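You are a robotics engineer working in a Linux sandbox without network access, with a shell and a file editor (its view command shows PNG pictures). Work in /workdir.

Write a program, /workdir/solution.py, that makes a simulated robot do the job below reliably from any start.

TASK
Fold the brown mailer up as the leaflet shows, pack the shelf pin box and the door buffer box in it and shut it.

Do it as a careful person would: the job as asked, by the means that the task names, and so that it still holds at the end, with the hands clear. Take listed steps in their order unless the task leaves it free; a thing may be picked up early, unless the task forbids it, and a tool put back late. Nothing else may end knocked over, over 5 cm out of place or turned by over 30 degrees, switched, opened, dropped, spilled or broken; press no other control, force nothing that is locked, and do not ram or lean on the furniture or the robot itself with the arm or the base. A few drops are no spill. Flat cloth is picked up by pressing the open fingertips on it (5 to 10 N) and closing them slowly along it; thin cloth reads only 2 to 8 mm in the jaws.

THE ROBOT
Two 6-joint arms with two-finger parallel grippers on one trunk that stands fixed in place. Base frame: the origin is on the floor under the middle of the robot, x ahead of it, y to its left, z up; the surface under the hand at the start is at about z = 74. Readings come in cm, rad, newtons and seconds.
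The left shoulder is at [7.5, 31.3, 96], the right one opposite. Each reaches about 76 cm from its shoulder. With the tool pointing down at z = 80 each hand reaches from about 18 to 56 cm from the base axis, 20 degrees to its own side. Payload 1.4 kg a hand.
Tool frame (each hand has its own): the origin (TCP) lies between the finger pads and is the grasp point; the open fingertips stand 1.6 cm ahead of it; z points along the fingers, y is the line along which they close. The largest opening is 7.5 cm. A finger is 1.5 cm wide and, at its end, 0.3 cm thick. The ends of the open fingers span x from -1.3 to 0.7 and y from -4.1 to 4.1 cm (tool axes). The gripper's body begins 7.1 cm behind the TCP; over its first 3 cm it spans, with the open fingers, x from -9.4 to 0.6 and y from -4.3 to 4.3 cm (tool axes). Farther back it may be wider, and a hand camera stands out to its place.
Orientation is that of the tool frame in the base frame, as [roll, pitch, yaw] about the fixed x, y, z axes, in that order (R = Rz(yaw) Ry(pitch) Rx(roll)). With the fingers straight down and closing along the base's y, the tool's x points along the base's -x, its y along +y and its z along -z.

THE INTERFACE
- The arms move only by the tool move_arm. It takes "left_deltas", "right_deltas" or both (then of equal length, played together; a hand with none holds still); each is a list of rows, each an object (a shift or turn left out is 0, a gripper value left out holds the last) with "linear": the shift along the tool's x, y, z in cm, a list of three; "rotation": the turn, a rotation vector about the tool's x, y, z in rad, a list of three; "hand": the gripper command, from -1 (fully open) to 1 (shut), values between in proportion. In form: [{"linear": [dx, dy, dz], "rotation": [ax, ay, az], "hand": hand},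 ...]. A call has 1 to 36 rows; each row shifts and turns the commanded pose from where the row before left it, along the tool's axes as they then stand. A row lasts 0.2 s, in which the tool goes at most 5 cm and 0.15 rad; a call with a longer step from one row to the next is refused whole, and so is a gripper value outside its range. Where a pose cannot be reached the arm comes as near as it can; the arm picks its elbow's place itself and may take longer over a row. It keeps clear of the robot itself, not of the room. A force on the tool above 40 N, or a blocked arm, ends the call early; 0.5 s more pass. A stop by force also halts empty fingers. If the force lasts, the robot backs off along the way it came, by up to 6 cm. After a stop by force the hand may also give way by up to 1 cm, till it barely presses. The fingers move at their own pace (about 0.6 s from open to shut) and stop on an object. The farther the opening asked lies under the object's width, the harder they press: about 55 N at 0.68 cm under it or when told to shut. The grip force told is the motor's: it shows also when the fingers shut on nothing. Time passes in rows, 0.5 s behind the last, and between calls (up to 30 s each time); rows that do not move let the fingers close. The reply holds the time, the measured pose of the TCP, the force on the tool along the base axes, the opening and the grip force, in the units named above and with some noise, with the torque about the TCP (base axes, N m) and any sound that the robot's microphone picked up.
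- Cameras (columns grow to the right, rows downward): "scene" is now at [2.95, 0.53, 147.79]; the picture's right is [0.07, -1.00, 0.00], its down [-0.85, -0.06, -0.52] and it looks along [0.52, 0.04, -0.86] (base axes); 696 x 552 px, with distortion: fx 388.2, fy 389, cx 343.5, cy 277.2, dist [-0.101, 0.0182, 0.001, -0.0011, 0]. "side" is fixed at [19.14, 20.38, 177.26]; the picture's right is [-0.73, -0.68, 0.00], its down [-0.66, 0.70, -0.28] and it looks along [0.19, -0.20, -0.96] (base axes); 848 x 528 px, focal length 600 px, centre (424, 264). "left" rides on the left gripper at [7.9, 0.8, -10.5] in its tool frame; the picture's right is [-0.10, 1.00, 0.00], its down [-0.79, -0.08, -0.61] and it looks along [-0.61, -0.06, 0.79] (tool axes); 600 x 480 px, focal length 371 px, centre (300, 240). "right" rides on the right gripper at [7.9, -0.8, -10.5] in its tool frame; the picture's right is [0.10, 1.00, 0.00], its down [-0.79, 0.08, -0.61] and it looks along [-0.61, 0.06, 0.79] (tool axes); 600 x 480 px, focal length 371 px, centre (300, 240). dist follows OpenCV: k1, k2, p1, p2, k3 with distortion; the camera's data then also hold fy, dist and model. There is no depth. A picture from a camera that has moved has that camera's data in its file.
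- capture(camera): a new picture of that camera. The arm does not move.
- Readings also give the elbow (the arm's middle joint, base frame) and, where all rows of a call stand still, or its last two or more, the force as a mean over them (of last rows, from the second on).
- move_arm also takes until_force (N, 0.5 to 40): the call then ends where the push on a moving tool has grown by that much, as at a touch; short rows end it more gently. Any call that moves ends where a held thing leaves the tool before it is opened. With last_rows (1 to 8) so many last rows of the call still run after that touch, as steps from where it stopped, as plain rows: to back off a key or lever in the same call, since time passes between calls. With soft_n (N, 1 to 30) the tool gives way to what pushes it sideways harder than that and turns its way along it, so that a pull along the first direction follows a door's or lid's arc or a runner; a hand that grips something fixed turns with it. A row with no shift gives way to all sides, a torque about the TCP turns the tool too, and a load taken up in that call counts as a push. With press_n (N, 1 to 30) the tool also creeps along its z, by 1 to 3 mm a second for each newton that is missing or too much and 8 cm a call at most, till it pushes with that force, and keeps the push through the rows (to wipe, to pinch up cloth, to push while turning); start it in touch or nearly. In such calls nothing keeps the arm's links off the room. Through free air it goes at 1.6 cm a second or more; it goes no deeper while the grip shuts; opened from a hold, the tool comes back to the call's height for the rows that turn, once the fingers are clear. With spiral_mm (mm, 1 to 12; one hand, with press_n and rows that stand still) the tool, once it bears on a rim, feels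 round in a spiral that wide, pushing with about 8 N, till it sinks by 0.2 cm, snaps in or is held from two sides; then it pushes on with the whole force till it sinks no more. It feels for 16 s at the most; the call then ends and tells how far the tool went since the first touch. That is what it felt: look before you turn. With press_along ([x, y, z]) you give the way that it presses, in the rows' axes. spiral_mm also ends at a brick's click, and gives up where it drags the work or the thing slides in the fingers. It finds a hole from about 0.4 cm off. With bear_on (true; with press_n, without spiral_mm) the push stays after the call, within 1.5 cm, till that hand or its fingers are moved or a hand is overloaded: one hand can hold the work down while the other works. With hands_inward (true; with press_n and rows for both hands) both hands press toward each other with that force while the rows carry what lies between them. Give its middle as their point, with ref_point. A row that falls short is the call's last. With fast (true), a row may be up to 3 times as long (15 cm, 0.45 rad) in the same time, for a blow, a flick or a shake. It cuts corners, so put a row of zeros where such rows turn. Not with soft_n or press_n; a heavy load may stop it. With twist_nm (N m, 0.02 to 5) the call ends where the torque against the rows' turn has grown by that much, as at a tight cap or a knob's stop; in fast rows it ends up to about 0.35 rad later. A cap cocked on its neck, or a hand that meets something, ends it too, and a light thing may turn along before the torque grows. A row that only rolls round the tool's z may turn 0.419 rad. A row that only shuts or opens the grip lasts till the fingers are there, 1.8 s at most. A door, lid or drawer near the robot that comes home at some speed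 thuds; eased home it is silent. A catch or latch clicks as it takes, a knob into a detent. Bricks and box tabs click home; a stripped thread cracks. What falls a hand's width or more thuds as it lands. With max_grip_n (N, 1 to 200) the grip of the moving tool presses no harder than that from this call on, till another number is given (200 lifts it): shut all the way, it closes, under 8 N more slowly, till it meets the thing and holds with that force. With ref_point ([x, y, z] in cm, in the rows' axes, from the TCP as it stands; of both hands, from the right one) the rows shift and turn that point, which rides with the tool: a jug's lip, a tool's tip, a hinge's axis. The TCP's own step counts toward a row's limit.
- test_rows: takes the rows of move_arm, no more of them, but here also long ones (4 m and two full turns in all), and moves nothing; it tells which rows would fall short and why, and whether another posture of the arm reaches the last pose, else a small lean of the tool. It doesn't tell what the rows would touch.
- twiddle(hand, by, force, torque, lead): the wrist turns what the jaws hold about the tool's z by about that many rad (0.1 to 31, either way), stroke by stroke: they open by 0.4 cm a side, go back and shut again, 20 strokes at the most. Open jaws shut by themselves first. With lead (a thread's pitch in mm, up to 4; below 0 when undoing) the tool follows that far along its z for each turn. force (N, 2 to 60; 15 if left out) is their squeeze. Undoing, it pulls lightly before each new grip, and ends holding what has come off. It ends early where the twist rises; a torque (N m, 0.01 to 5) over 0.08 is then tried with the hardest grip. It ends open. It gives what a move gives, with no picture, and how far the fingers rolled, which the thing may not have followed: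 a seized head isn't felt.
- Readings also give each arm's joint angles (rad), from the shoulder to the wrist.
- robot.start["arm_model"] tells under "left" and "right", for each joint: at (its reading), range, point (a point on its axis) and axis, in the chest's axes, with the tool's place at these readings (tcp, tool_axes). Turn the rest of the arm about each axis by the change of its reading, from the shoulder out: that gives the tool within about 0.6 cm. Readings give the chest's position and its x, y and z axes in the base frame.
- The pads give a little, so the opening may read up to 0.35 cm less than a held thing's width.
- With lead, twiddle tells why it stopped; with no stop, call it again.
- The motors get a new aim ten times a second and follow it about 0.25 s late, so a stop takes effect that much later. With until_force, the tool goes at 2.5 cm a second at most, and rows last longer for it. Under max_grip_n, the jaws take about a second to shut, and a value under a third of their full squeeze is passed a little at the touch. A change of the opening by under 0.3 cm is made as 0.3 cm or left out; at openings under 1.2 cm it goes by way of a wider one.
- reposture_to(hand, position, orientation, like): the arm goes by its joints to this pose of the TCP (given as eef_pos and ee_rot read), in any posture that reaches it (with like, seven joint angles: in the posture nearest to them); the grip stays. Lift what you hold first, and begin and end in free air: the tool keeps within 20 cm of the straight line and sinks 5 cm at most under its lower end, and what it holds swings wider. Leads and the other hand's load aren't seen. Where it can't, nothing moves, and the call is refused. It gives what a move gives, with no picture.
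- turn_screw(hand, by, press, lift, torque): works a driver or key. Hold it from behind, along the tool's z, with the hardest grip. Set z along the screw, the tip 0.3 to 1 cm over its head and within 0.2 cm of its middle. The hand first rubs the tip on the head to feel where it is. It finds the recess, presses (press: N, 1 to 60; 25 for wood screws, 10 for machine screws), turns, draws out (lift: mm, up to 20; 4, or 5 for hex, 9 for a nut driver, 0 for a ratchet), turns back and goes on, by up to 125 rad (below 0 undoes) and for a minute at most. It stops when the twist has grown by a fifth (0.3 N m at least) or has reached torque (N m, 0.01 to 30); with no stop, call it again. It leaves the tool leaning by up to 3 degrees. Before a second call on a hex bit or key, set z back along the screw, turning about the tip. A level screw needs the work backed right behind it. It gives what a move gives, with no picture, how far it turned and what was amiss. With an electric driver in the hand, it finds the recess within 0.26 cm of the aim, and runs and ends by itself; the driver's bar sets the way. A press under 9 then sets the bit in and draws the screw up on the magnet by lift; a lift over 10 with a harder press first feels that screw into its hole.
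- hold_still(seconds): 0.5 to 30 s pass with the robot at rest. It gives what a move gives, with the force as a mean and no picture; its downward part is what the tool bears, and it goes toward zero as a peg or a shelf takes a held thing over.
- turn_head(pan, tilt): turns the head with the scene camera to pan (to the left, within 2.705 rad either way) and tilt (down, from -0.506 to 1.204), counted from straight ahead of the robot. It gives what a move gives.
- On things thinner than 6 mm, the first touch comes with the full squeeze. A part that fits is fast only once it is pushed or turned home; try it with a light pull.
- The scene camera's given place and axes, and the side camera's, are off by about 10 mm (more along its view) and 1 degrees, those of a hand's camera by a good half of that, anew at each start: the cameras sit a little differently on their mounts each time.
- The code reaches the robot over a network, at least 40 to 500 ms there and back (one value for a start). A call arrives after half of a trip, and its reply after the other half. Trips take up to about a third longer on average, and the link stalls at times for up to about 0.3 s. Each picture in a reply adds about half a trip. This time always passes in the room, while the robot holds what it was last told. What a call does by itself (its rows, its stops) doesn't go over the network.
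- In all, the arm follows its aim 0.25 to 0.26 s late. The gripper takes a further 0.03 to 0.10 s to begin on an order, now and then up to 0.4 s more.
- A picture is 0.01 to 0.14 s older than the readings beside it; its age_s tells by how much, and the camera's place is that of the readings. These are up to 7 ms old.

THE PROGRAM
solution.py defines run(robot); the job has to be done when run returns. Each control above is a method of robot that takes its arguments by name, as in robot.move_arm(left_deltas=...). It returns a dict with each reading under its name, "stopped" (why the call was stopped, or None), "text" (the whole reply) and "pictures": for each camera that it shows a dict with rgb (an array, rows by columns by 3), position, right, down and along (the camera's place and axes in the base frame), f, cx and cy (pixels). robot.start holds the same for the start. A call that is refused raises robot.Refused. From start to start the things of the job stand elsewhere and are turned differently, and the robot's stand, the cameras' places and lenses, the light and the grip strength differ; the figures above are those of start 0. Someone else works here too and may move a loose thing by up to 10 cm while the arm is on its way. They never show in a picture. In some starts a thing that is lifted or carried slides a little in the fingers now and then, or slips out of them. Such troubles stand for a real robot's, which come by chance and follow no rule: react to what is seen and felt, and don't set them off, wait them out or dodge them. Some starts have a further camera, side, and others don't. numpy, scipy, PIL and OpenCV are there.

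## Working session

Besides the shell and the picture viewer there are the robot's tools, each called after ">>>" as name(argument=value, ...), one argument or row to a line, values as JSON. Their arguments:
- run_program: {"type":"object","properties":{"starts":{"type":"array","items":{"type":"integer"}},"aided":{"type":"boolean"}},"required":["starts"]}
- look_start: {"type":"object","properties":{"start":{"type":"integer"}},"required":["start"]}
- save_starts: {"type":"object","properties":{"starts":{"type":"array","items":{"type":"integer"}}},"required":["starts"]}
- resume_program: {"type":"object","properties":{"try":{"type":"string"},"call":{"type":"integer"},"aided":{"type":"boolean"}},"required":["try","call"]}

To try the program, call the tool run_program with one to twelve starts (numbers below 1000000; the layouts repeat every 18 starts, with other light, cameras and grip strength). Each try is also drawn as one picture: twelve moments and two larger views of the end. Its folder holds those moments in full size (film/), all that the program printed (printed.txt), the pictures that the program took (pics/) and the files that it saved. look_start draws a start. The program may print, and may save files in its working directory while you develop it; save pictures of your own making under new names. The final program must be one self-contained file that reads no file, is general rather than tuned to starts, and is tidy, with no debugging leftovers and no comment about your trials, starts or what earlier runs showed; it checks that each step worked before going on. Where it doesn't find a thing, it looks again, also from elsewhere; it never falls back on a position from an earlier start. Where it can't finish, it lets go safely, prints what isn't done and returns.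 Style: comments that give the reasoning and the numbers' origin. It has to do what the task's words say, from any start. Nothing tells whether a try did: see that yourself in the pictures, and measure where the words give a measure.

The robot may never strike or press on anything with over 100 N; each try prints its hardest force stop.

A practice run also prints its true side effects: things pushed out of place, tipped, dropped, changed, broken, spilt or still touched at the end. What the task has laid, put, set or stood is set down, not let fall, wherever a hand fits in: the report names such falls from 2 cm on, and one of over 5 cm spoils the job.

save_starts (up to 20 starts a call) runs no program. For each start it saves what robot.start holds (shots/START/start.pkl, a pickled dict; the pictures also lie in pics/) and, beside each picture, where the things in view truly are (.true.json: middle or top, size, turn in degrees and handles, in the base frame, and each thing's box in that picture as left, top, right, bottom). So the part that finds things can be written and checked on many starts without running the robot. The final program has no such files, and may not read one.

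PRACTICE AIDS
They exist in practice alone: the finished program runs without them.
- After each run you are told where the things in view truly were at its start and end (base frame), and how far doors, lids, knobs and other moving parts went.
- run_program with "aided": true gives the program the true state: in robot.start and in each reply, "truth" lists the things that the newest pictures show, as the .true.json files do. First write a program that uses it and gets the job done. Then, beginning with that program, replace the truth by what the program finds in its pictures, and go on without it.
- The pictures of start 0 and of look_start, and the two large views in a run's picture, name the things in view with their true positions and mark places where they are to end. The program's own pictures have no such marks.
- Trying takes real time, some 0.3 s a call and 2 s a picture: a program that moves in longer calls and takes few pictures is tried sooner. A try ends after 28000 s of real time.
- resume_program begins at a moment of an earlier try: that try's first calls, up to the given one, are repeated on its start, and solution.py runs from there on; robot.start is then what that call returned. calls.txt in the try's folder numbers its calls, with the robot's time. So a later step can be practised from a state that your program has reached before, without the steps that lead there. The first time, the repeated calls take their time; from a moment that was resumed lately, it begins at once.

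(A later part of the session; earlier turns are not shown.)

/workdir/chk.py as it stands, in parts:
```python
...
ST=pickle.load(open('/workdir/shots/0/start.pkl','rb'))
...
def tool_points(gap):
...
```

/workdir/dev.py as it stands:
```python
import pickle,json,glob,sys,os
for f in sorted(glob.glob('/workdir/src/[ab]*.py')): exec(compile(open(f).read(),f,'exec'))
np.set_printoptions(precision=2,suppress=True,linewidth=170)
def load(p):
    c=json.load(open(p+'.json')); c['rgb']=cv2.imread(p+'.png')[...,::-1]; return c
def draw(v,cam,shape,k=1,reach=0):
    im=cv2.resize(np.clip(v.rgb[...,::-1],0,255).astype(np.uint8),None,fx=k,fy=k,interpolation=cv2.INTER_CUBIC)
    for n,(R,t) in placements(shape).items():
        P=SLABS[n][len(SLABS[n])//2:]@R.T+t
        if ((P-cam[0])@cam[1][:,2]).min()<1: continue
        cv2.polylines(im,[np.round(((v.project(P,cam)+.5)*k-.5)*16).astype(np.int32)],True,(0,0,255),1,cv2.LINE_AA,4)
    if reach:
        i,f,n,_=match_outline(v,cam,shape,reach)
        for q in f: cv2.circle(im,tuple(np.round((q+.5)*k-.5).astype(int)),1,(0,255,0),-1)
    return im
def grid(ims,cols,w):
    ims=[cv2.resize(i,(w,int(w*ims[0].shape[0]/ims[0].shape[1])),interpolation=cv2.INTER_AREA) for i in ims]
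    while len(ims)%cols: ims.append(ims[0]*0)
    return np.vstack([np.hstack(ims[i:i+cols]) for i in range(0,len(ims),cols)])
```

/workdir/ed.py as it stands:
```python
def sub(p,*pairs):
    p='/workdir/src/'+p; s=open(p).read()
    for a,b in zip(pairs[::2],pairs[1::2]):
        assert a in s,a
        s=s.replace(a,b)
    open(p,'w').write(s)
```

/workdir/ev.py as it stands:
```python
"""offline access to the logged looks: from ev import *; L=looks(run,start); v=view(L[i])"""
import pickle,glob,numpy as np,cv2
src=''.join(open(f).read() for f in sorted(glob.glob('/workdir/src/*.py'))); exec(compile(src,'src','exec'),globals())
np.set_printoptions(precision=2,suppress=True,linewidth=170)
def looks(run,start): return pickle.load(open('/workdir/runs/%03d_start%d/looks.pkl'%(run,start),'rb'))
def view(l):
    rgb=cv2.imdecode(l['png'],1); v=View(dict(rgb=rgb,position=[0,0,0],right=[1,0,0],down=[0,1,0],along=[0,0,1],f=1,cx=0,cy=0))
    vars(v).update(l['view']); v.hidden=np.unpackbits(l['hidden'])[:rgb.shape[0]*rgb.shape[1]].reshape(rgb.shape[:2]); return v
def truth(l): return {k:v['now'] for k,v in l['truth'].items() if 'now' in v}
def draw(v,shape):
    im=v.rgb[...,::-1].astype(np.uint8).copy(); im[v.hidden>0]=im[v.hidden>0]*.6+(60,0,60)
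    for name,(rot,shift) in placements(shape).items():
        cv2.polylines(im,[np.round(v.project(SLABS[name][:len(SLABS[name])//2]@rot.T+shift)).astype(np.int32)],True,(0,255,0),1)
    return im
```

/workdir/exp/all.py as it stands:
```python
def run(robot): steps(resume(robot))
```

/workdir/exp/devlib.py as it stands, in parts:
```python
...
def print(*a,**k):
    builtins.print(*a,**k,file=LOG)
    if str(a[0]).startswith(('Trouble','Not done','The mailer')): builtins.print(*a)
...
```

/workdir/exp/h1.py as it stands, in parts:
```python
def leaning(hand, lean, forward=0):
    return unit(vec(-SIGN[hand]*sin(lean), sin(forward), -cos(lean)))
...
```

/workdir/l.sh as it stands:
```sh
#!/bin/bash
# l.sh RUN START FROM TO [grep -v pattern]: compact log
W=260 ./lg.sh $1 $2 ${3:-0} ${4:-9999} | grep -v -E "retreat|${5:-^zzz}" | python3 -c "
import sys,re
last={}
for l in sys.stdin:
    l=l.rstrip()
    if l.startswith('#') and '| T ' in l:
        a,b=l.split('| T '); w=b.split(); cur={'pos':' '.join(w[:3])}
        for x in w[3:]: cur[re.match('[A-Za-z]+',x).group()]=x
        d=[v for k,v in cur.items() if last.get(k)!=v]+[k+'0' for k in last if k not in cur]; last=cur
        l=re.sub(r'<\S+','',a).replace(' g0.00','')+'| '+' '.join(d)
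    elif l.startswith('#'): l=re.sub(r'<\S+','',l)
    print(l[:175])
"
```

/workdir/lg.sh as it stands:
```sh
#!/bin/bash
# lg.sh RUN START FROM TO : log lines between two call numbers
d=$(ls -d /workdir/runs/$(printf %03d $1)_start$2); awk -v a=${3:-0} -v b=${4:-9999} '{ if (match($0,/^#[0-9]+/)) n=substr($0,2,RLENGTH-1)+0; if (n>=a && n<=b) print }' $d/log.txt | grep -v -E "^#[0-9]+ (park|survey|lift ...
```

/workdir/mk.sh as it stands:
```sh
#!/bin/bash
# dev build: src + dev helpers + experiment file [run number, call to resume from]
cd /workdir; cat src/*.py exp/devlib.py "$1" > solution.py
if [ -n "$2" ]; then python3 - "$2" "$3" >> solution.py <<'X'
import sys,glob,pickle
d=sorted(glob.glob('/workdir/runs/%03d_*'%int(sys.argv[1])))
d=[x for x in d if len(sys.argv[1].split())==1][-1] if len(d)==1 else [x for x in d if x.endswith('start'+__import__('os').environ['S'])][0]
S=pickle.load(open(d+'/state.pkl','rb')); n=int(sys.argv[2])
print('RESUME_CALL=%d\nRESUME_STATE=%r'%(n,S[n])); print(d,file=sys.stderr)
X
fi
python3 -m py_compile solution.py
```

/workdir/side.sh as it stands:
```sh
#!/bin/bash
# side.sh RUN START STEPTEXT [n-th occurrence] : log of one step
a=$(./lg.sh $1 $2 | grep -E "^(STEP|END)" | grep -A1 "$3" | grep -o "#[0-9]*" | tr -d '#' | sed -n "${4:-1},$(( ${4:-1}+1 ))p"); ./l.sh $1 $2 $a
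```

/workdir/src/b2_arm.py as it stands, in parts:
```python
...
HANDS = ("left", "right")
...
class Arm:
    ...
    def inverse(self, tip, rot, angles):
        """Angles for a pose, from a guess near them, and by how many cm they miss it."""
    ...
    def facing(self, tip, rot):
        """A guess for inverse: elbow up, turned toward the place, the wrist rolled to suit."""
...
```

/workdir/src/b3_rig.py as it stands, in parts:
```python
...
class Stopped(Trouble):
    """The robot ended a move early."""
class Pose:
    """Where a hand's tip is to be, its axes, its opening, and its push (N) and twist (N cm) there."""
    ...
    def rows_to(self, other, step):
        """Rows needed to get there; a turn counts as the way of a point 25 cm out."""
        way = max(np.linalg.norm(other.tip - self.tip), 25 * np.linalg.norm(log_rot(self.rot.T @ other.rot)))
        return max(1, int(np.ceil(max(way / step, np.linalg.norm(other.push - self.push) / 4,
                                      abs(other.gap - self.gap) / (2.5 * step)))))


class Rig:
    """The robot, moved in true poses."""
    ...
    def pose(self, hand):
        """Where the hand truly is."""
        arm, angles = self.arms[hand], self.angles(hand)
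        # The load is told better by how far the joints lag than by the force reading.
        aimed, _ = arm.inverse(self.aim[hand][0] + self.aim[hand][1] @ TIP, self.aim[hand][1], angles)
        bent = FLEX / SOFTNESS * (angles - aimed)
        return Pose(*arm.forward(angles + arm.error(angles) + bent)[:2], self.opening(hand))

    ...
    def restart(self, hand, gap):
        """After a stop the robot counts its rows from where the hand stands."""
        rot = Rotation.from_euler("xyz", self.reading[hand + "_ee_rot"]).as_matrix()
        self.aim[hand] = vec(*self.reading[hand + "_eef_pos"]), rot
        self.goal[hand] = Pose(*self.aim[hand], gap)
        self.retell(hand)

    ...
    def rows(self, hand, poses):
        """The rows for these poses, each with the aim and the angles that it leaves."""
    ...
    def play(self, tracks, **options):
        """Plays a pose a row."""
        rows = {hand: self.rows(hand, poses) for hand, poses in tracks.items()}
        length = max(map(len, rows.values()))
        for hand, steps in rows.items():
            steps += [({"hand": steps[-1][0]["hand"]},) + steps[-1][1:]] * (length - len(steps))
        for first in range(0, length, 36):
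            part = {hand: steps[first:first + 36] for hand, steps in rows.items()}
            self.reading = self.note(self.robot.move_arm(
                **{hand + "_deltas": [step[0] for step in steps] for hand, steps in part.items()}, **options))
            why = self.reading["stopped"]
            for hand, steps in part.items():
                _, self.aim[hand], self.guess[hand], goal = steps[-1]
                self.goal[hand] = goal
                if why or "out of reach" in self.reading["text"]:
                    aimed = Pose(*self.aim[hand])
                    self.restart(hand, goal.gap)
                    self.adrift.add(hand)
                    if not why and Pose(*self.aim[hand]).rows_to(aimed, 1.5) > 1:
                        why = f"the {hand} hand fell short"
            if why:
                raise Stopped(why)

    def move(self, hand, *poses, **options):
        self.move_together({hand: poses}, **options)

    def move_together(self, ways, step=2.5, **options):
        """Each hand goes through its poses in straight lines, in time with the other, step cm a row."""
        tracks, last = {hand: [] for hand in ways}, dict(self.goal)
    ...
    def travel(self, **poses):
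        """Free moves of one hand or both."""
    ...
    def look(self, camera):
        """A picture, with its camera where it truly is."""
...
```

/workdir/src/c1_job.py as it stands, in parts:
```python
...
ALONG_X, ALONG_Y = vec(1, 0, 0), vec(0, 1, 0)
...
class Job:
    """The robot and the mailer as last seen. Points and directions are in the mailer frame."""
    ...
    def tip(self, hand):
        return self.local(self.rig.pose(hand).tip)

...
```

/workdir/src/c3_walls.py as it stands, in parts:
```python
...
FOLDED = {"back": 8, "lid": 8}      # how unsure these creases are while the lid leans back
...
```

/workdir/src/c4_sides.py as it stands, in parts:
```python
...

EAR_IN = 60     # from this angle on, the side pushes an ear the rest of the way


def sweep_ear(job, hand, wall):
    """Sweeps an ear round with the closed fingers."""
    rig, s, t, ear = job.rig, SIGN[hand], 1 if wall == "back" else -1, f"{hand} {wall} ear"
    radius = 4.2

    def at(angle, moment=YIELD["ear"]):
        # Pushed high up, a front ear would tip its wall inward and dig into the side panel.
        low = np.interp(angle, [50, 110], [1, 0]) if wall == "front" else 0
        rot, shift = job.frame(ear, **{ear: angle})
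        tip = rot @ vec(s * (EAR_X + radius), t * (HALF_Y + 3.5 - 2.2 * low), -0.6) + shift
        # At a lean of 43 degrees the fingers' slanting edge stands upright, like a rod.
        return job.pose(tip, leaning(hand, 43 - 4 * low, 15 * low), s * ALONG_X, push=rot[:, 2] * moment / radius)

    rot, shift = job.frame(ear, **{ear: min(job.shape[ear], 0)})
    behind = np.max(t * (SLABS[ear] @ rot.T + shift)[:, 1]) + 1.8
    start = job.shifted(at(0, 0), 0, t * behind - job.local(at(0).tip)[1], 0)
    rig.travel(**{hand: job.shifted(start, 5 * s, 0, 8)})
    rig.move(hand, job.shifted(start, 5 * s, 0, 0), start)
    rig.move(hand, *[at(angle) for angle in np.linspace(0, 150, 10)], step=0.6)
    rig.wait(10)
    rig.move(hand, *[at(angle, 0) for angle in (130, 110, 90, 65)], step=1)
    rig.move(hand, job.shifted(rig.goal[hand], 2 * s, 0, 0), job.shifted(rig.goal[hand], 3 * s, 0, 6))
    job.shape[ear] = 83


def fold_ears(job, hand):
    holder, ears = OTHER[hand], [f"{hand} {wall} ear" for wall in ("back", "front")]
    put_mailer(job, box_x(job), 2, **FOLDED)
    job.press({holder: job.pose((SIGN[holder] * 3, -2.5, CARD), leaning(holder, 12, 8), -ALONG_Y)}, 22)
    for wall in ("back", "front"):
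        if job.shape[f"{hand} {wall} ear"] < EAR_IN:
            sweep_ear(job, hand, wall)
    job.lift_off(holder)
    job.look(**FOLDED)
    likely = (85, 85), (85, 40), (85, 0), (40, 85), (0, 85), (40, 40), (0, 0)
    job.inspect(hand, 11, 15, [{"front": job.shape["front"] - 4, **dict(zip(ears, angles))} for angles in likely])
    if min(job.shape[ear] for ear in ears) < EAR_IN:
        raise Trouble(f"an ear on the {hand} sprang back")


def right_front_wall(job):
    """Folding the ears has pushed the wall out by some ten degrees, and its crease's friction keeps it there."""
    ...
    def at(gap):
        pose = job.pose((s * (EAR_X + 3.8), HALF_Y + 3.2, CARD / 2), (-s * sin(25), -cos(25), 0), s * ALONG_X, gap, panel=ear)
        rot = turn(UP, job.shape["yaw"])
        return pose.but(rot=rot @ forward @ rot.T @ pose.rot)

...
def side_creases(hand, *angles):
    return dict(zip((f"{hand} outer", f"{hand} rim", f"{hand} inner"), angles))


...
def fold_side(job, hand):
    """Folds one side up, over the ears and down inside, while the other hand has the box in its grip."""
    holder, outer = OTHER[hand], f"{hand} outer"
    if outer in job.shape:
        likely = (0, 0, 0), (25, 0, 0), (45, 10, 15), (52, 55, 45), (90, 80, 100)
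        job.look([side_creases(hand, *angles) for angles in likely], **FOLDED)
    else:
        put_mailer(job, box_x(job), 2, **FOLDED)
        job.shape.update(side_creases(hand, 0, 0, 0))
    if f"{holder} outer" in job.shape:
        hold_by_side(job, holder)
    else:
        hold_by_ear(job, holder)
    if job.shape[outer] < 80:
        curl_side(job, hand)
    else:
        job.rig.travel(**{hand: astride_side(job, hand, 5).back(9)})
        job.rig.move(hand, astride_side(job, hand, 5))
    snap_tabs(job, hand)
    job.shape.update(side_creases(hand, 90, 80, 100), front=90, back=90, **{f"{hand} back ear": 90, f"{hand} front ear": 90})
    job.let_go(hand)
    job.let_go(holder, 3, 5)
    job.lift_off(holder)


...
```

```bash
cd /workdir && ./side.sh 71 4015 "right side" 1; grep -E "^(19[3-9]|20[0-3]) " runs/071_start4015/calls.txt | cut -c1-260; for s in 140 510 2014 30005; do ./side.sh 71 $s "right side" 1 | grep -E "hold_by|curl|snap|TEXT" | cut -c1-130; echo; done
```

```text
#176 wait 0.5 | 41.5 1.2 -92 f87 b62 l-41 E92,86,90,85 W0,20
STEP fold the right side over and click it home #176 t486 T 41.5 1.2 -92 f87 b62 l-41 E92,86,90,85 W0,20 s[39.4, 36.8, 74.9]-160 d[37.2, -39.9, 74.9]166
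  LOOK 41.8 1.2 -93 f88 b63 l-44 E85,85,86,85 W0,18 | T 41.5 1.2 -92 f87 b62 l-41 E92,86,90,85 W0,20
#179 pinch l -11.0,1.4,13.2 e0.1,-0.3,0.0 F-2,-4,0 g4.48 | 
#180 pinch l -10.8,4.7,4.8 e0.0,-0.1,0.1 F-1,-0,1 g4.48 | 
#181 shut l -10.7,4.8,4.7 e0.1,0.1,-0.0 F1,0,2 g0.22 | 41.1 1.6 -95 l-42 E92,88,90,84
#182 hold_by_ear l -10.3,3.0,3.3 e0.4,0.1,-0.0 F-3,-5,13 g0.22 | 41.0 1.4 -95 b89 E92,90,90,84
#183 raise_side l -10.9,2.8,3.2 e0.3,-0.0,-0.2 F2,2,1 g0.22 | 41.0 1.5 -95 b90 E92,89,90,84 L6,-0,0 tilt6
#184 raise_side r 26.2,0.3,7.8 e0.0,-0.2,0.1 F-0,-3,3 | 
#185 raise_side r 22.5,-0.0,0.7 e-0.2,-0.5,-0.0 F1,3,-2 | 
#186 raise_side l -10.5,2.9,3.3 e0.3,0.0,-0.0 F-2,-2,9 g0.22 r 21.3,0.2,2.5 e-0.6,-0.3,0.3 F2,2,-3 | b89 E92,90,90,84 R16,9,8 L0 tilt0
#187 raise_side r 13.5,0.5,10.9 e-0.8,0.0,0.3 F4,-4,1 g5.51 | 40.9 1.6 -96 E92,90,90,89 R86,7,6
#188 curl_side r 9.3,0.3,3.5 e-0.1,-0.2,0.3 F-0,-1,6 g2.89 | 40.5 1.9 -98 E92,92,91,90 R90,99,50
#189 snap_tabs r 9.5,0.2,3.5 e-0.5,-0.3,-0.1 F0,2,2 g1.49 | 40.5 2.0 -98 E92,93,90,90 R90,77,91
   TEXT 190 stopped in row 20 (left hand): the force on the tool passed its limit at 40 N (the readings are from after the stop); the commanded pose is now the measured one
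#190 snap_tabs r 10.5,0.6,3.6 e-0.0,0.0,-0.0 F1,-0,-0 g0.86 | 40.6 1.3 -96 b88 E92,91,90,90 R90,72,108
Trouble while trying to fold the right side over and click it home: stopped in row 20 (left hand): the force on the tool passed its limit at 40 N (the readings are from after 
#200 wait 0.5 | E92,87,90,90 R90,70,109
STEP fold the right side over and click it home #200 t549 T 40.6 1.3 -96 f87 b88 l-42 E92,87,90,90 R90,70,109 W0,20 s[39.4, 36.8, 74.9]-160 d[37.2, -39.9, 74.9]166
  LOOK 40.9 1.2 -97 f88 b91 l-51 E85,86,86,85 R90,80,100 W0,18 | T 40.6 1.3 -96 f87 b88 l-42 E92,87,90,90 R90,70,109 W0,20
193 535.3 s move_arm
194 539.6 s move_arm
195 541.4 s move_arm
196 542.5 s move_arm
197 543.5 s move_arm
198 547.0 s move_arm
199 547.8 s reposture_to
200 548.9 s hold_still
201 548.9 s capture
202 553.0 s move_arm
203 554.7 s move_arm
#206 hold_by_ear l -10.2,2.9,3.5 e0.6,0.0,0.1 F-2,-1,10 g0.21 | 42.8 0.2 -90 b88 E89,89,84,83
#212 curl_side r 9.2,0.8,3.3 e-0.3,0.3,0.1 F-2,-0,3 g2.97 | 42.6 0.5 -92 E89,90,90,90 R89,98,51
#213 snap_tabs r 9.5,0.8,3.4 e-0.5,0.3,-0.2 F-2,4,2 g1.44 | 42.7 0.5 -92 b89 R89,78,92
#214 snap_tabs r 10.9,0.9,3.4 e0.5,0.4,-0.2 F1,-3,-0 g0.88 | 42.7 -0.6 -91 b88 E89,87,90,90 R90,73,107
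#215 snap_tabs r 10.8,0.8,3.4 e0.4,0.3,-0.2 F2,-3,0 g2.55 | 42.7 -0.6 -90 R90,75,104
#216 snap_tabs r 11.0,0.3,2.6 e0.6,-0.2,-0.4 F-3,5,-2 g2.55 | R90,76,104
#217 snap_tabs r 11.0,0.6,2.7 e0.6,0.1,-0.3 F-0,-2,1 g1.08 | E89,86,90,90 R90,76,103
   TEXT 218 heard: click, click
#218 snap_tabs r 10.9,0.7,2.9 e0.5,0.2,-0.1 F-0,5,2 g0.94 | 42.8 -0.6 -90 R90,80,100
#219 snap_tabs r 10.9,0.7,2.9 e0.5,0.2,-0.1 F-1,4,0 g0.94 | 
#220 snap_tabs r 11.0,0.4,2.3 e0.6,-0.1,0.1 F2,-2,28 g0.91 | R90,81,100
#221 snap_tabs r 10.9,0.3,3.4 e0.5,-0.2,-0.2 F-3,3,-1 g2.59 | R90,80,99

#237 hold_by_ear l -10.3,2.6,3.2 e0.5,-0.2,-0.1 F1,0,10 g0.22 | 41.5 -0.1 -95 b88 E94,89,87,83
#243 curl_side r 8.9,0.8,3.7 e-0.6,0.3,0.6 F0,-2,6 g3.04 | 40.9 0.5 -99 E94,93,90,90 R90,99,49
#244 snap_tabs r 9.3,0.8,3.7 e-0.7,0.3,0.1 F-0,4,0 g1.61 | 40.9 0.6 -98 E94,94,90,90 R89,83,84 W0,17
#245 snap_tabs r 10.3,1.3,3.8 e-0.1,0.8,0.2 F4,-0,0 g0.90 | 41.1 -0.3 -96 b88 E93,90,90,90 R90,76,104 W0,15
#246 snap_tabs r 10.4,1.0,3.9 e0.0,0.5,0.3 F-1,1,0 g2.60 | R90,77,102
#247 snap_tabs r 10.5,0.7,3.2 e0.1,0.2,0.2 F-2,4,-2 g2.60 | 
#248 snap_tabs r 10.4,0.9,3.3 e0.0,0.4,0.3 F-3,4,2 g1.12 | 41.2 -0.4 -96 E93,89,90,90 R90,78,101
   TEXT 249 heard: click, click
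#249 snap_tabs r 10.5,1.0,3.2 e0.1,0.5,0.2 F0,2,2 g0.96 | 41.3 -0.4 -95 R90,82,98
#250 snap_tabs r 10.5,1.1,3.3 e0.1,0.6,0.3 F3,-2,1 g0.99 | 
#251 snap_tabs r 10.4,1.2,2.1 e-0.0,0.7,-0.1 F2,0,15 g0.99 | b89
#252 snap_tabs r 10.3,0.8,3.7 e-0.1,0.3,0.1 F-3,3,-2 g2.60 | 41.4 -0.4 -95 R90,81,98

#194 hold_by_ear l -10.5,3.4,3.1 e0.3,0.5,-0.2 F-2,-4,14 g0.22 | 41.0 0.5 -93 b90 E91,88,90,84
#200 curl_side r 8.9,0.2,3.6 e-0.5,-0.3,0.4 F1,0,5 g3.00 | 40.8 0.9 -96 E91,90,91,90 R90,99,46
#201 snap_tabs r 9.2,0.2,3.7 e-0.8,-0.3,0.1 F-1,4,0 g1.58 | 40.7 1.0 -96 E91,91,90,90 R89,85,81
#202 snap_tabs r 10.0,0.3,3.8 e-0.4,-0.2,0.2 F-0,2,-2 g0.86 | 40.8 0.6 -95 E91,90,90,90 R90,70,110
#203 snap_tabs r 9.8,0.4,3.9 e-0.6,-0.1,0.3 F1,-2,2 g2.57 | E91,89,90,90 R88,69,90
#204 snap_tabs r 9.8,0.5,3.2 e-0.6,0.0,0.2 F-3,3,-2 g2.57 | R88,73,87
#205 snap_tabs r 9.8,0.4,3.3 e-0.6,-0.1,0.3 F2,-2,0 g1.30 | R89,73,100
#206 snap_tabs r 10.0,0.5,3.3 e-0.4,-0.0,0.3 F-2,4,3 g0.94 | 40.9 0.6 -95 R90,74,106
#207 snap_tabs r 10.1,0.5,3.2 e-0.3,-0.0,0.2 F2,-3,1 g0.96 | 
   TEXT 208 heard: click, click
#208 snap_tabs r 10.0,0.6,2.2 e-0.4,0.1,0.0 F1,-0,16 g0.96 | R90,80,101
#209 snap_tabs r 10.3,0.4,3.7 e-0.1,-0.1,0.1 F-1,1,-0 g2.59 | 40.9 0.5 -94 R90,79,100

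#191 hold_by_ear l -10.5,3.0,3.3 e0.2,0.1,-0.1 F-1,-1,9 g0.21 | b88 E91,90,89,83
#197 curl_side r 8.8,0.6,4.0 e-0.6,0.1,0.8 F0,-1,6 g2.81 | 44.1 2.3 -99 E91,93,93,90 R90,99,46
#198 snap_tabs r 9.3,0.5,3.8 e-0.7,-0.0,0.2 F-2,4,0 g1.60 | 44.1 2.2 -99 E91,92,90,90 R89,89,76
#199 snap_tabs r 9.5,0.7,4.0 e-0.9,0.2,0.4 F3,2,1 g1.15 | 44.2 2.0 -98 R90,71,102
#200 snap_tabs r 9.6,0.8,4.0 e-0.8,0.3,0.4 F1,-2,1 g2.56 | E91,92,89,89 R88,72,83
#201 snap_tabs r 9.9,0.8,3.3 e-0.5,0.3,0.3 F-4,5,-1 g2.56 | E91,91,89,90 R89,79,83
#202 snap_tabs r 9.8,0.7,3.4 e-0.6,0.2,0.4 F-1,2,2 g1.41 | 44.2 1.9 -98 E91,91,90,90 R89,76,94
#203 snap_tabs r 9.9,0.7,3.5 e-0.5,0.2,0.5 F-2,3,5 g0.92 | 44.3 1.9 -98 R90,72,108
#204 snap_tabs r 9.9,0.7,3.5 e-0.5,0.2,0.5 F-2,2,6 g0.92 | 
   TEXT 205 heard: click, click
#205 snap_tabs r 9.8,0.8,2.3 e-0.6,0.3,0.1 F0,0,18 g0.94 | R90,80,101
#206 snap_tabs r 10.5,0.5,3.7 e0.1,-0.0,0.1 F-3,3,-2 g2.58 | 44.4 1.9 -98 R90,79,100
```

```bash
cd /workdir && grep -l "stopped in row" runs/0[4-7]*/log.txt 2>/dev/null; for f in $(grep -l "stopped in row" runs/0[5-7]*/log.txt); do echo $f; grep -A1 "stopped in row" $f | cut -c1-140 | head -6; done
```

```text
runs/056_start0/log.txt
runs/068_start26/log.txt
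runs/071_start4015/log.txt
runs/056_start0/log.txt
   TEXT 203 stopped in row 17 (left hand): the held thing left the tool; the commanded pose is now the measured one
#203 fold_side<fold_sides l -24.5,0.3,7.1 e-0.0,-0.0,0.0 F0,-0,-0 g0.00 | T 42.4 -1.3 -96 f91 b90 l-40 E72,86,90,90 R90,77,103 W0,19 tilt10
Trouble while trying to fold the sides over and click them home: stopped in row 17 (left hand): the held thing left the tool; the commanded 
#204 let_go<retreat l -28.2,-0.8,11.2 e0.1,-0.0,-0.4 F-1,2,-2 g2.50 | T 42.4 -1.4 -96 f91 b90 l-42 E72,86,90,90 R90,77,103 W0,19 tilt10
runs/068_start26/log.txt
   TEXT 254 stopped in row 2 (right hand): the force on the tool passed its limit at 51 N (the readings are from after the stop); the comman
#254 let_go<retreat r 11.7,0.1,0.1 e-0.0,-0.0,-0.0 F1,-1,6 g4.06 | T 41.7 0.2 -85 f86 b85 l-42 E87,82,90,90 R89,51,113 W0,19
runs/071_start4015/log.txt
   TEXT 190 stopped in row 20 (left hand): the force on the tool passed its limit at 40 N (the readings are from after the stop); the comman
#190 snap_tabs<fold_side r 10.5,0.6,3.6 e-0.0,0.0,-0.0 F1,-0,-0 g0.86 | T 40.6 1.3 -96 f87 b88 l-42 E92,91,90,90 R90,72,108 W0,20
Trouble while trying to fold the right side over and click it home: stopped in row 20 (left hand): the force on the tool passed its limit at
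#191 let_go<retreat l -9.2,5.2,5.9 e0.9,2.1,2.3 F-0,1,-2 g2.67 | T 40.8 1.3 -96 f87 b88 l-42 E92,87,90,90 R90,72,108 W0,20
--
   TEXT 279 stopped in row 5 (left hand): the force on the tool passed its limit at 40 N (the readings are from after the stop); the command
```

```bash
cd /workdir && W=200 ./lg.sh 71 4015 190 200 | cut -c1-110; W=200 ./lg.sh 71 4015 272 290 | cut -c1-130; W=200 ./lg.sh 68 26 250 260 | cut -c1-110;
```

```text
#190 snap_tabs<fold_side r 10.5,0.6,3.6 e-0.0,0.0,-0.0 F1,-0,-0 g0.86 | T 40.6 1.3 -96 f87 b88 l-42 E92,91,90,
Trouble while trying to fold the right side over and click it home: stopped in row 20 (left hand): the force o
#191 let_go<retreat l -9.2,5.2,5.9 e0.9,2.1,2.3 F-0,1,-2 g2.67 | T 40.8 1.3 -96 f87 b88 l-42 E92,87,90,90 R90,
#192 let_go<retreat l -9.5,0.7,9.5 e0.9,2.0,1.9 F2,3,-2 g2.67 | T 40.8 1.3 -96 f87 b88 l-42 E92,87,90,90 R90,7
#193 retreat l -9.9,-0.1,14.3 e0.5,1.2,1.7 F-1,-0,-3 g2.67 | T 40.7 1.3 -96 f87 b88 l-42 E92,87,90,90 R90,72,1
#194 retreat l -42.9,-23.3,21.9 e0.8,-1.2,-3.1 F1,-0,-2 g7.45 | T 40.6 1.3 -96 f87 b88 l-42 E92,87,90,90 R90,7
#195 let_go<retreat r 10.5,0.7,3.7 e-0.1,0.0,0.1 F-0,0,1 g3.32 | T 40.6 1.3 -96 f87 b88 l-42 E92,87,90,90 R90,
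#196 let_go<retreat r 10.4,-1.2,9.0 e-0.1,-0.3,-0.4 F-0,1,-2 g3.32 | T 40.6 1.3 -96 f87 b88 l-42 E92,87,90,90 
#197 retreat r 10.5,-1.1,13.8 e0.1,-0.2,-0.6 F-1,2,-1 g3.32 | T 40.6 1.3 -96 f87 b88 l-42 E92,87,90,90 R90,70,
#198 retreat r 48.4,-16.8,24.9 e0.3,0.5,-0.1 F2,2,1 g7.51 | T 40.6 1.3 -96 f87 b88 l-42 E92,87,90,90 R90,70,10
#200 wait 0.5 | T 40.6 1.3 -96 f87 b88 l-42 E92,87,90,90 R90,70,109 W0,20
STEP fold the right side over and click it home #200 t549 T 40.6 1.3 -96 f87 b88 l-42 E92,87,90,90 R90,70,109 
  LOOK 40.9 1.2 -97 f88 b91 l-51 E85,86,86,85 R90,80,100 W0,18 | T 40.6 1.3 -96 f87 b88 l-42 E92,87,90,90 R90,
#272 wait 0.5 | T 41.2 0.2 -96 f88 b88 l-42 E92,86,90,90 L50,1,1 R90,78,103 W0,20
#273 hold_by_side<fold_side r 10.3,0.2,3.5 e-0.1,-0.3,-0.1 F-0,0,13 g0.89 | T 41.2 0.2 -96 f88 b88 l-42 E92,86,90,90 L50,1,1 R90,7
#274 raise_side<curl_side r 10.9,0.5,3.6 e-0.0,-0.0,-0.0 F-2,0,7 g0.89 | T 41.2 0.1 -96 f88 b88 l-42 E92,86,90,90 L50,1,1 R90,78,1
#275 raise_side<curl_side l -25.1,1.6,9.0 e1.1,1.1,1.3 F3,-5,1 g0.00 | T 41.2 0.2 -96 f88 b88 l-42 E92,86,90,90 L50,1,1 R90,78,103
#276 raise_side<curl_side l -21.4,3.0,2.4 e1.3,2.5,1.6 F-2,3,-1 g0.00 | T 41.2 0.2 -96 f88 b88 l-42 E92,86,90,90 L50,1,1 R90,78,10
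#277 raise_side<curl_side r 10.2,0.2,3.5 e-0.2,-0.3,-0.1 F-1,0,12 g0.89 l -20.0,2.7,4.5 e1.9,2.2,2.3 F-3,5,-3 g0.00 | T 41.1 0.2 -
#278 raise_side<curl_side l -13.3,2.0,12.9 e1.0,1.5,2.3 F-2,-4,-1 g5.51 | T 41.1 0.2 -96 f88 b88 l-42 E92,90,90,90 L90,4,3 R90,78,
   TEXT 279 stopped in row 5 (left hand): the force on the tool passed its limit at 40 N (the readings are from after the stop); t
#279 curl_side<fold_side l -11.2,1.9,12.9 e-0.0,-0.0,-0.0 F1,2,-1 g5.51 | T 41.2 0.2 -96 f88 b88 l-42 E92,88,90,90 L76,2,2 R90,78,
Trouble while trying to fold the left side over and click it home: stopped in row 5 (left hand): the force on the tool passed its 
#280 let_go<retreat l -11.2,1.8,12.9 e-0.0,-0.1,-0.1 F-0,1,1 g7.51 | T 41.2 0.2 -96 f88 b88 l-42 E92,88,90,90 L72,2,2 R90,78,102 W
#281 let_go<retreat l -11.7,-0.3,18.2 e-0.1,-0.0,-0.3 F-1,1,-3 g7.51 | T 41.2 0.2 -96 f88 b88 l-42 E92,88,90,90 L72,1,1 R90,78,102
#282 retreat l -11.9,-0.2,23.2 e-0.2,0.1,-0.3 F-1,-1,-2 g7.51 | T 41.2 0.2 -96 f88 b88 l-42 E92,88,90,90 L72,1,1 R90,78,102 W0,20
#283 retreat l -43.3,-24.9,24.8 e-0.0,0.0,-0.2 F-3,3,2 g7.51 | T 41.2 0.2 -96 f88 b88 l-42 E92,87,90,90 L50,1,1 R90,78,102 W0,20
#285 let_go<retreat r 9.7,0.8,4.3 e-0.6,0.4,0.6 F1,-0,-2 g3.40 | T 41.2 0.2 -96 f88 b88 l-42 E92,87,90,90 L50,1,1 R90,78,102 W0,20
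#286 let_go<retreat r 9.9,-0.8,10.0 e-0.4,0.4,0.5 F-2,1,-2 g3.40 | T 41.2 0.2 -96 f88 b88 l-42 E92,87,90,90 L50,1,1 R90,78,102 W0,
#287 retreat r 9.9,-1.0,15.0 e-0.4,0.1,0.5 F-0,0,-2 g3.40 | T 41.2 0.2 -96 f88 b88 l-42 E92,87,90,90 L50,1,1 R90,78,102 W0,20
#288 retreat r 48.0,-13.5,24.2 e-0.0,0.2,-0.8 F1,3,1 g7.51 | T 41.2 0.2 -96 f88 b88 l-42 E92,87,90,90 L50,1,1 R90,78,102 W0,20
#289 wait 0.5 | T 41.2 0.2 -96 f88 b88 l-42 E92,87,90,90 L50,1,1 R90,78,102 W0,20
END ['fold the left side over and click it home', 'seat the tabs', 'pack the shelf pin box', 'pack the door buffer box', "fold in 
#250 let_go<retreat l -10.8,3.1,2.9 e-0.2,0.0,-0.2 F2,1,1 g2.66 | T 41.7 0.6 -85 f86 b89 l-42 E87,82,90,90 R89
#251 let_go<retreat l -10.9,0.0,7.7 e-0.0,0.1,-0.3 F1,3,-1 g2.66 | T 41.7 0.6 -85 f86 b85 l-42 E87,82,90,90 R8
#252 retreat l -10.9,-0.1,12.8 e-0.1,0.0,-0.3 F-0,0,-2 g2.66 | T 41.7 0.6 -85 f86 b85 l-42 E87,82,90,90 R89,51
#253 retreat l -45.9,-18.9,24.8 e-0.3,0.0,-0.2 F1,-0,-1 g7.50 | T 41.7 0.6 -85 f86 b85 l-42 E87,82,90,90 R89,5
   TEXT 254 stopped in row 2 (right hand): the force on the tool passed its limit at 51 N (the readings are fr
#254 let_go<retreat r 11.7,0.1,0.1 e-0.0,-0.0,-0.0 F1,-1,6 g4.06 | T 41.7 0.2 -85 f86 b85 l-42 E87,82,90,90 R8
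#255 retreat r 11.7,0.1,4.9 e-0.1,-0.0,-0.2 F1,0,-2 g5.07 | T 40.9 -1.8 -86 f86 b84 l-42 E87,82,89,89 R86,42,9
#256 retreat r 46.1,-19.6,25.3 e-0.2,-0.3,0.3 F1,2,0 g7.48 | T 36.9 -14.1 -85 f84 b84 l-42 E87,82,79,83 R41,27
#257 wait 0.5 | T 36.9 -14.1 -85 f84 b84 l-42 E87,82,79,83 R41,27,56 W0,19 tilt36
STEP fold the right side over and click it home #257 t751 T 36.9 -14.1 -85 f84 b84 l-42 E87,82,79,83 R41,27,56
Trouble while trying to fold the right side over and click it home: the mailer's outline is not as expected
```

```bash
cd /workdir && cat t_reach.py; for s in 140 510 2014 1005 30005; do ./lg.sh 71 $s | grep -A1 -E "^STEP" | grep LOOK | awk '{printf "%s %s %s | ", $2,$3,$4}'; echo; done
```

```text
from ev import *
import pickle,chk,itertools
ST=chk.ST
class F: start=ST
rig=Rig(F()); job=Job(rig)
def marg(h,p):
    a=rig.arms[h]; q,m=a.inverse(p.tip,p.rot,a.facing(p.tip,p.rot)); mm=np.degrees(np.minimum(q-a.limits[0],a.limits[1]-q)); return mm.min()-m*3,mm.argmin()+1
def at(lid,tuck,lean,depth=3.3,forward=18,gap=6):
    rot, shift = job.frame("tuck", lid=lid, tuck=tuck)
    tip = rot @ vec(0.6, TUCK_Y + depth, 0) + shift
    across = vec(0, cos(forward), sin(forward))
    return job.pose(tip + across * gap / 2, leaning("right", lean, forward), ALONG_X, gap)
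base=dict(back=90,front=90,lid=52,tuck=55)
for lean,fw,sx,rl in ((51,-8,0,28),):
    o=[]
    for appr in ((-2,1.2,6),(-1,1.2,7),(0,1.2,0)):
      w=(99,)
      for x,y,yaw in itertools.product((39,41.5,43.5),(-2.5,0,2.5),(-98,-90,-82)):
        job.shape=dict(x=x,y=y,yaw=yaw,**base)
        stop=job.pose((sx,HALF_Y+.6,4.5),leaning('left',lean,fw),-ALONG_X)
        w=min(w,(*marg('left',job.shifted(stop,*appr)),x,y,yaw))
      o.append(round(w[0]))
    A,L=chk.world(stop)
    d=min(np.linalg.norm(A[:,None]-chk.world(at(*a,rl))[0][None],axis=2).min() for a in ((64, 62), (63, 72), (57, 85), (52, 100), (52, 116), (61, 117), (69, 109)))
    far=(L!='tip')&(L!='finger'); D=chk.panel_dist(A[far],job.shape)
    print(lean,fw,sx,rl,o,'hands %.1f'%d,'lid %.1f'%D['lid'].min(),'tab %.1f'%(A[far,2].min()-74))
43.7 -1.1 -121 | 43.7 -1.1 -121 | 41.1 0.7 -96 | 41.7 -0.1 -89 | 41.7 -0.1 -89 | 41.6 -0.1 -89 | 41.9 0.1 -89 | 42.0 -0.4 -90 | 42.0 -0.6 -90 | 41.9 -0.5 -90 | 41.9 -0.6 -90 | 41.9 -0.5 -90 | 42.4 -0.6 -92 | 42.8 -0.7 -91 | 42.8 -0.5 -91 | 
43.2 -4.4 109 | 43.2 -4.4 109 | 42.5 1.1 263 | 41.6 0.0 269 | 41.6 0.0 270 | 41.6 0.0 269 | 41.7 0.1 269 | 41.2 -0.1 266 | 41.3 -0.3 266 | 41.3 -0.3 266 | 41.3 -0.3 266 | 41.3 -0.3 266 | 41.5 -0.3 265 | 41.6 -0.2 266 | 40.8 0.1 267 | 
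35.6 -3.3 -77 | 35.6 -3.4 -77 | 41.6 0.2 -92 | 41.7 0.1 -92 | 41.7 0.1 -92 | 41.7 0.1 -92 | 41.6 0.1 -93 | 41.4 0.4 -95 | 41.6 0.6 -95 | 41.5 0.6 -95 | 41.5 0.6 -95 | 41.5 0.6 -95 | 41.7 0.4 -97 | 42.1 0.4 -96 | 41.6 0.7 -96 | 
25.5 -4.3 -103 | 25.5 -4.3 -103 | 41.6 -0.5 -98 | 41.3 -0.2 -91 | 41.4 -0.2 -91 | 41.3 -0.2 -91 | 42.2 -0.2 -91 | 42.0 -0.3 -94 | 42.1 -0.0 -94 | 42.0 0.0 -94 | 42.0 0.0 -94 | 42.0 0.0 -94 | 42.5 -0.0 -95 | 43.0 0.1 -93 | 42.6 0.4 -92 | 
30.0 -2.0 -60 | 30.0 -2.1 -60 | 42.6 1.3 -94 | 42.7 1.3 -94 | 42.7 1.2 -94 | 42.6 1.2 -94 | 43.1 1.3 -94 | 42.9 1.8 -98 | 43.0 1.9 -98 | 43.0 1.9 -98 | 43.0 1.9 -98 | 43.0 1.9 -98 | 43.0 1.9 -99 | 43.0 1.9 -99 | 
```

```bash
cd /workdir && cat ed.py && python3 - <<'X'
from ed import sub
sub('b3_rig.py','''            why = self.reading["stopped"]
            for hand, steps in part.items():
                _, self.aim[hand], self.guess[hand], goal = steps[-1]
                self.goal[hand] = goal
                if why or "out of reach" in self.reading["text"]:
                    aimed = Pose(*self.aim[hand])
                    self.restart(hand, goal.gap)
                    self.adrift.add(hand)
                    if not why and Pose(*self.aim[hand]).rows_to(aimed, 1.5) > 1:
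                        why = f"the {hand} hand fell short"
            if why:
                raise Stopped(why)
''','''            for hand, steps in part.items():
                _, self.aim[hand], self.guess[hand], self.goal[hand] = steps[-1]
            why = self.reading["stopped"]
            if why or "out of reach" in self.reading["text"]:
                self.recover(HANDS if why else part, part)
                raise Stopped(why or "a hand fell short")

    def recover(self, hands, moving):
        """A stop also takes the push from the hand that stood still, so that gets it back, unless it was overloaded."""
        goals, why = dict(self.goal), self.reading["text"]
        for hand in hands:
            self.restart(hand, goals[hand].gap)
            self.adrift.add(hand)
        for hand in hands:
            if hand not in moving and goals[hand].push.any() and f"({hand} hand)" not in why:
                self.move(hand, goals[hand])
''')
sub('c4_sides.py','''        # At a lean of 43 degrees the fingers' slanting edge stands upright, like a rod.
        return job.pose(tip, leaning(hand, 43 - 4 * low, 15 * low), s * ALONG_X, push=rot[:, 2] * moment / radius)
''','''        # At a lean of 43 degrees the fingers' slanting edge stands upright, like a rod.
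        # Near the back wall the hand also leans away from the lid's wing.
        forward = 15 * low if wall == "front" else np.interp(angle, [30, 120], [0, 12])
        return job.pose(tip, leaning(hand, 43 - 4 * low, forward), s * ALONG_X, push=rot[:, 2] * moment / radius)
''','''    rig.move(hand, *[at(angle) for angle in np.linspace(0, 150, 10)], step=0.6)
''','''    # The ear keeps 0.6 of its bend, and its wall gives way by some degrees, the back wall most.
    rig.move(hand, *[at(angle) for angle in np.linspace(0, 164 if wall == "back" else 155, 11)], step=0.6)
''','job.shape[ear] = 83','job.shape[ear] = 90',
'(85, 85), (85, 40), (85, 0), (40, 85), (0, 85)','(90, 90), (90, 40), (90, 0), (40, 90), (0, 90)',
'''EAR_IN = 60     # from this angle on, the side pushes an ear the rest of the way
''','''EAR_IN = 75     # an ear that sticks out farther than this holds its side down
''',
'''        likely = (0, 0, 0), (25, 0, 0), (45, 10, 15), (52, 55, 45), (90, 80, 100)
        job.look([side_creases(hand, *angles) for angles in likely], **FOLDED)
''','''        likely = (0, 0, 0), (4, 25, 0), (25, 0, 0), (48, 5, 5), (52, 55, 45), (90, 80, 100)
        job.look([side_creases(hand, *angles) for angles in likely], **FOLDED)
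        if job.shape[outer] < 10 < job.shape[f"{hand} rim"]:
            # The side has bent at its rim and not at its foot, so an ear holds it down.
            job.shape.update({f"{hand} back ear": EAR_IN - 1, f"{hand} front ear": EAR_IN - 1})
            fold_ears(job, hand)
            if f"{holder} outer" not in job.shape:
                right_front_wall(job)
''')
X
cat > reach.py <<'X'
"""feasible box places per step: args first last"""
import sys,os,itertools,numpy as np
from multiprocessing import Pool
import glob
src=''.join(open(f).read() for f in sorted(glob.glob('/workdir/src/*.py')))
import chk
G={}; exec(compile(src,'s','exec'),G); ST=chk.ST; Rig,Job,HANDS=G['Rig'],G['Job'],G['HANDS']
class Fake:
    start=ST; Refused=KeyError
    def __getattr__(s,k): return lambda **kw: {**ST,'stopped':None}
GAP=[.22]; W=[None]; P0,L0=chk.tool_points(4); P0=P0[::3]
def play(rig,tracks,**kw):
    f=sys._getframe(1); loc={}; ch=[]
    while f and f.f_code.co_name!='one':
        loc[f.f_code.co_name]=f.f_locals
        if f.f_code.co_name not in('move','move_together','travel','pinch','press','let_go','lift_off'): ch.append('%s:%d'%(f.f_code.co_name,f.f_lineno))
        f=f.f_back
    for h,p in tracks.items():
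        p=p[2::3]+[p[-1]]
        try: r=rig.rows(h,p)
        except G['Trouble']: W[0]=min(W[0],(-9,h[0]+' '+ch[0])); raise
        a=rig.arms[h]
        for _,(pl,ro),q,po in r[::3]+r[-1:]:
            m=np.degrees(np.minimum(q-a.limits[0],a.limits[1]-q)); W[0]=min(W[0],(m.min(),h[0]+'j%d '%(m.argmin()+1)+ch[0]))
            P=P0@po.rot.T+po.tip; d=np.linalg.norm(np.maximum(np.c_[P[:,0]-16.5,np.abs(P[:,1])-42,P[:,2]-89.5],0),axis=1).min()
            W[0]=min(W[0],((d-1)*4,h[0]+'deck '+ch[0]))
        _,rig.aim[h],rig.guess[h],rig.goal[h]=r[-1]
    GAP[0]=loc['pack']['width'] if 'pack' in loc else .9 if 'snap_tabs' in loc else .55 if 'crease_wing' in loc else .22
    if 'snap_tabs' in loc and 'lean' in loc['snap_tabs']: rig.clicks+=1
    if 'pack' in loc and 'let_go' in loc: IT[loc['pack']['name']].top[:2]=rig.goal[h].tip[:2]
Rig.play=play; Rig.pose=lambda s,h:s.goal[h]; Rig.look=lambda s,c:None; Rig.opening=lambda s,h:max(getattr(s,'goal',{}).get(h,G['Pose']((0,0,0),0)).gap,GAP[0])
Job.inspect=lambda s,h,x,z,g:(s.rig.travel(**{h:s.pose((G['SIGN'][h]*x,0,z),(0,0,-1),(G['SIGN'][h],0,0),7.5)}),s.shape.update(g[0]))
def park(s):
    for h in HANDS:
        a=s.rig.arms[h]; p=G['PARKED'][h]; s.rig.guess[h]=a.inverse(p.tip,p.rot,a.facing(p.tip,p.rot))[0]; s.rig.goal[h]=p; s.rig.aim[h]=(p.tip,p.rot)
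Job.park=park; Job.look=lambda s,g=({},),**k:(s.park(),s.shape.update(g[0]))
G['put_mailer']=lambda job,x=0,slack=1,guesses=({},),**k: job.look(guesses)
IT={}; G['find_item']=lambda v,n,*a:IT[n]
A,B=int(sys.argv[1]),int(sys.argv[2])
def one(place):
    job=Job(Rig(Fake())); job.far_limit=70; job.hand_for=dict(zip(G['ITEMS'],HANDS)); out={}
    IT.update({n:G['Sighting'](np.array([37,40*s,75.9]),30,True) for n,s in zip(G['ITEMS'],(1,-1))})
    shape=dict(zip(('x','y','yaw'),place),back=72,lid=-42,front=12,**{'left back ear':-10,'right back ear':-10,'right wing':18})
    E=lambda h,a:{f'{h} {w} ear':a for w in('front','back')}; S=G['side_creases']
    after={3:{'front':86,'left front ear':-10,'right front ear':-10},4:{**E('right',90),'back':62,'front':76},5:E('left',90),6:{'front':86},7:{**S('right',90,80,100),'back':90,'front':90},8:S('left',90,80,100),12:{'lid':0,'left wing':98},13:{'right wing':98},14:{'lid':2,'tuck':55}}
    for k in range(3,B+1):
        if k>=A:
            job.shape=dict(shape); W[0]=(99,''); job.park()
            try: G['STEPS'][k][1](job)
            except G['Trouble'] as t:
                if W[0][0]>-9: W[0]=(-8,str(t))
            out[k]=W[0]
        shape.update(after.get(k,{}))
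    return out
XS=(38,39,40,41,42,43,44); YY=[(0,-90),(2.5,-90),(-2.5,-90),(0,-98),(0,-82),(2.5,-98),(-2.5,-82),(-2.5,-98),(2.5,-82)]
PL=[(x,y,w) for y,w in YY for x in XS]
with Pool(os.cpu_count()) as p: R=dict(zip(PL,p.map(one,PL)))
print(YY)
for k in range(A,B+1):
    print(k,G['STEPS'][k][0][:28].ljust(28),' '.join(''.join('X' if R[x,y,w][k][0]<-7 else '0' if R[x,y,w][k][0]<1 else '-' if R[x,y,w][k][0]<5 else '.' for x in XS) for y,w in YY),sorted({v[k][1] for v in R.values() if v[k][0]<1}))
X
nproc; time python3 reach.py 3 15
```

```text
def sub(p,*pairs):
    p='/workdir/src/'+p; s=open(p).read()
    for a,b in zip(pairs[::2],pairs[1::2]):
        assert a in s,a
        s=s.replace(a,b)
    open(p,'w').write(s)
2
[(0, -90), (2.5, -90), (-2.5, -90), (0, -98), (0, -82), (2.5, -98), (-2.5, -82), (-2.5, -98), (2.5, -82)]
3 fold up the front wall       0-..... 0-..... 0-..... 0-..... 0-..... 0-..... 0-..... 0-..... 0-..... ['rdeck sweep_front_wall:1259']
4 fold in the right ears       ....... ....... ....... 0-..... ....0-X 0-..... ...-XXX 0-..... ....-XX ['rdeck sweep_ear:1314', 'rj4 sweep_ear:1313', "the right hand can't reach [ 55.6 -20.5  85.2]", "the right hand can't reach [ 56.6 -15.5  85.2]", "the right hand can't reach [ 56.6 -20.5  85.2]", "the right hand can't reach [ 57.6 -15.5  85.2]", "the right hand can't reach [ 57.6 -18.   85.2]", "the right hand can't reach [ 57.6 -20.5  85.2]"]
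5 fold in the left ears        ....... ....... ....... ...-XXX 0-..... ..-XXXX 0-..... ....XXX 0-..... ['ldeck sweep_ear:1314', "the left hand can't reach [55.5 20.3 84.9]", "the left hand can't reach [56.5 15.3 84.9]", "the left hand can't reach [56.5 17.8 84.9]", "the left hand can't reach [56.5 20.3 84.9]", "the left hand can't reach [57.5 15.3 84.9]", "the left hand can't reach [57.5 17.8 84.9]", "the left hand can't reach [57.5 20.3 84.9]", "the left hand can't reach [58.5 15.3 84.9]", "the left hand can't reach [58.5 17.8 84.9]", "the left hand can't reach [58.5 20.3 84.9]"]
6 set the front wall upright   ....... ....... ....... ....... ....... ....... ....... ....... ....... []
7 fold the right side over and ....... ....... ....... ....... ....... ....... ....... ....... ....... []
8 fold the left side over and  ....... ....... ....... ....... ....... ....... ....... ....... ....... []
9 seat the tabs                ....... ....... ....... ....... ....... ....... ....... ....... ....... []
10 pack the shelf pin box       ....... ....... ....... ....... ....... ....... ....... ....... ....... []
11 pack the door buffer box     ....... ....... ....... ....... ....... ....... ....... ....... ....... []
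12 fold in the lid's left wing  ....... ....... ....... ....-0X ....... .--0XXX ....... ......- ....... ['l crease_wing:1586', 'lj4 crease_wing:1586']
13 fold in the lid's right wing ....... ....... ....... ....... ....-0X ....... .--0XXX ....... ......- ['r crease_wing:1586', 'rj4 crease_wing:1586']
14 fold in the lid's tuck       ....... ....... ....... ....... ....... ....... ....... ....... ....... []
15 shut the lid                 ....... ....... ....... ......- ......- ....... ....... ....... .....-- []
real	0m45.085s
user	1m27.165s
sys	0m0.163s
```

```bash
cd /workdir && python3 - <<'X'
from ed import sub
sub('c4_sides.py','''        # Near the back wall the hand also leans away from the lid's wing.
        forward = 15 * low if wall == "front" else np.interp(angle, [30, 120], [0, 12])
''','''        # At the back wall the hand also leans away from the lid's wing.
        forward = 15 * low if wall == "front" else np.interp(angle, [30, 120], [8, 12])
''','[:, 1]) + 1.8','[:, 1]) + 2.1')
X
sed -i "s/sorted({v\[k\]\[1\] for/sorted({v[k][1][:28] for/" reach.py; cat src/*.py | sed -n '1586p'; python3 reach.py 4 5; ./mk.sh exp/all.py; python3 dry.py 4 v | grep sweep_ear | head -12
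```

```text
    rig.move(hand, astride(8, 3.2, -3.6))
[(0, -90), (2.5, -90), (-2.5, -90), (0, -98), (0, -82), (2.5, -98), (-2.5, -82), (-2.5, -98), (2.5, -82)]
4 fold in the right ears       ....... ....... ....... 0-..... ....... 0-..... ....... 0-..... ....... ['rdeck sweep_ear:1314']
5 fold in the left ears        ....... ....... ....... ....... 00-.... ....... 00-.... ....... 00-.... ['ldeck sweep_ear:1314']
4 sweep_ear:1313<fold_ears:1329 marg 9.0 rj4 | tab 12.5 rcam | plat 12.0 r | card 10.8 rbody/right wing | fing 6.6 r/right wing | hands 20.4  | leaf 17.5 r
4 sweep_ear:1314<fold_ears:1329 marg 28.9 rj6 | tab 4.5 rcam | plat 28.7 r | leaf 12.6 r | card 2.4 rbody/right wing | fing 0.0 r/right wing | hands 14.7 
4 sweep_ear:1316<fold_ears:1329 marg 37.7 rj6 | tab 4.5 rcam | plat 20.6 r | leaf 13.1 r | card 2.3 rbody/right wing | fing 0.3 r/right wing | hands 6.6 
4 sweep_ear:1318<fold_ears:1329 marg 42.7 rj6 | tab 5.3 rcam | plat 20.7 r | leaf 17.9 r | card 2.7 rbody/right wing | fing 2.5 r/back | hands 7.1 
4 sweep_ear:1319<fold_ears:1329 marg 36.8 rj6 | tab 5.7 rcam | plat 21.6 r | leaf 18.9 r | card 6.7 rbody/right wing | fing 5.6 r/right wing | hands 14.8 
4 sweep_ear:1313<fold_ears:1329 marg 24.2 rj3 | tab 11.3 rcam | plat 6.9 r | leaf 24.1 r | card 11.6 rbody/front | fing 8.2 r/front | hands 16.3 
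4 sweep_ear:1314<fold_ears:1329 marg 16.5 rj3 | tab 3.3 rcam | plat 5.3 r | leaf 28.8 r | card 5.4 rbody/right front ear | fing 4.5 r/front | hands 14.7 
4 sweep_ear:1316<fold_ears:1329 marg 17.8 rj3 | tab 3.3 rcam | plat 6.0 r | leaf 23.7 r | card 3.4 rbody/front | fing 1.1 r/front | hands 6.7 
4 sweep_ear:1318<fold_ears:1329 marg 37.6 rj3 | tab 4.1 rcam | plat 13.3 r | leaf 23.7 r | card 3.5 rbody/front | fing 1.9 r/front | hands 7.4 
4 sweep_ear:1319<fold_ears:1329 marg 37.2 rj3 | tab 4.1 rcam | plat 13.3 r | leaf 23.7 r | card 4.9 rbody/right front ear | fing 3.7 r/front | hands 14.2 
4 sweep_ear:1313<fold_ears:1329 marg 9.1 lj4 | tab 12.5 lcam | plat 12.2 l | card 11.8 lbody/left wing | fing 7.7 l/left wing | hands 20.4  | leaf 16.9 l
4 sweep_ear:1314<fold_ears:1329 marg 31.2 lj6 | tab 4.5 lcam | plat 29.3 l | leaf 12.1 l | card 3.6 lbody/left wing | fing 0.4 l/left wing | hands 14.7 
```

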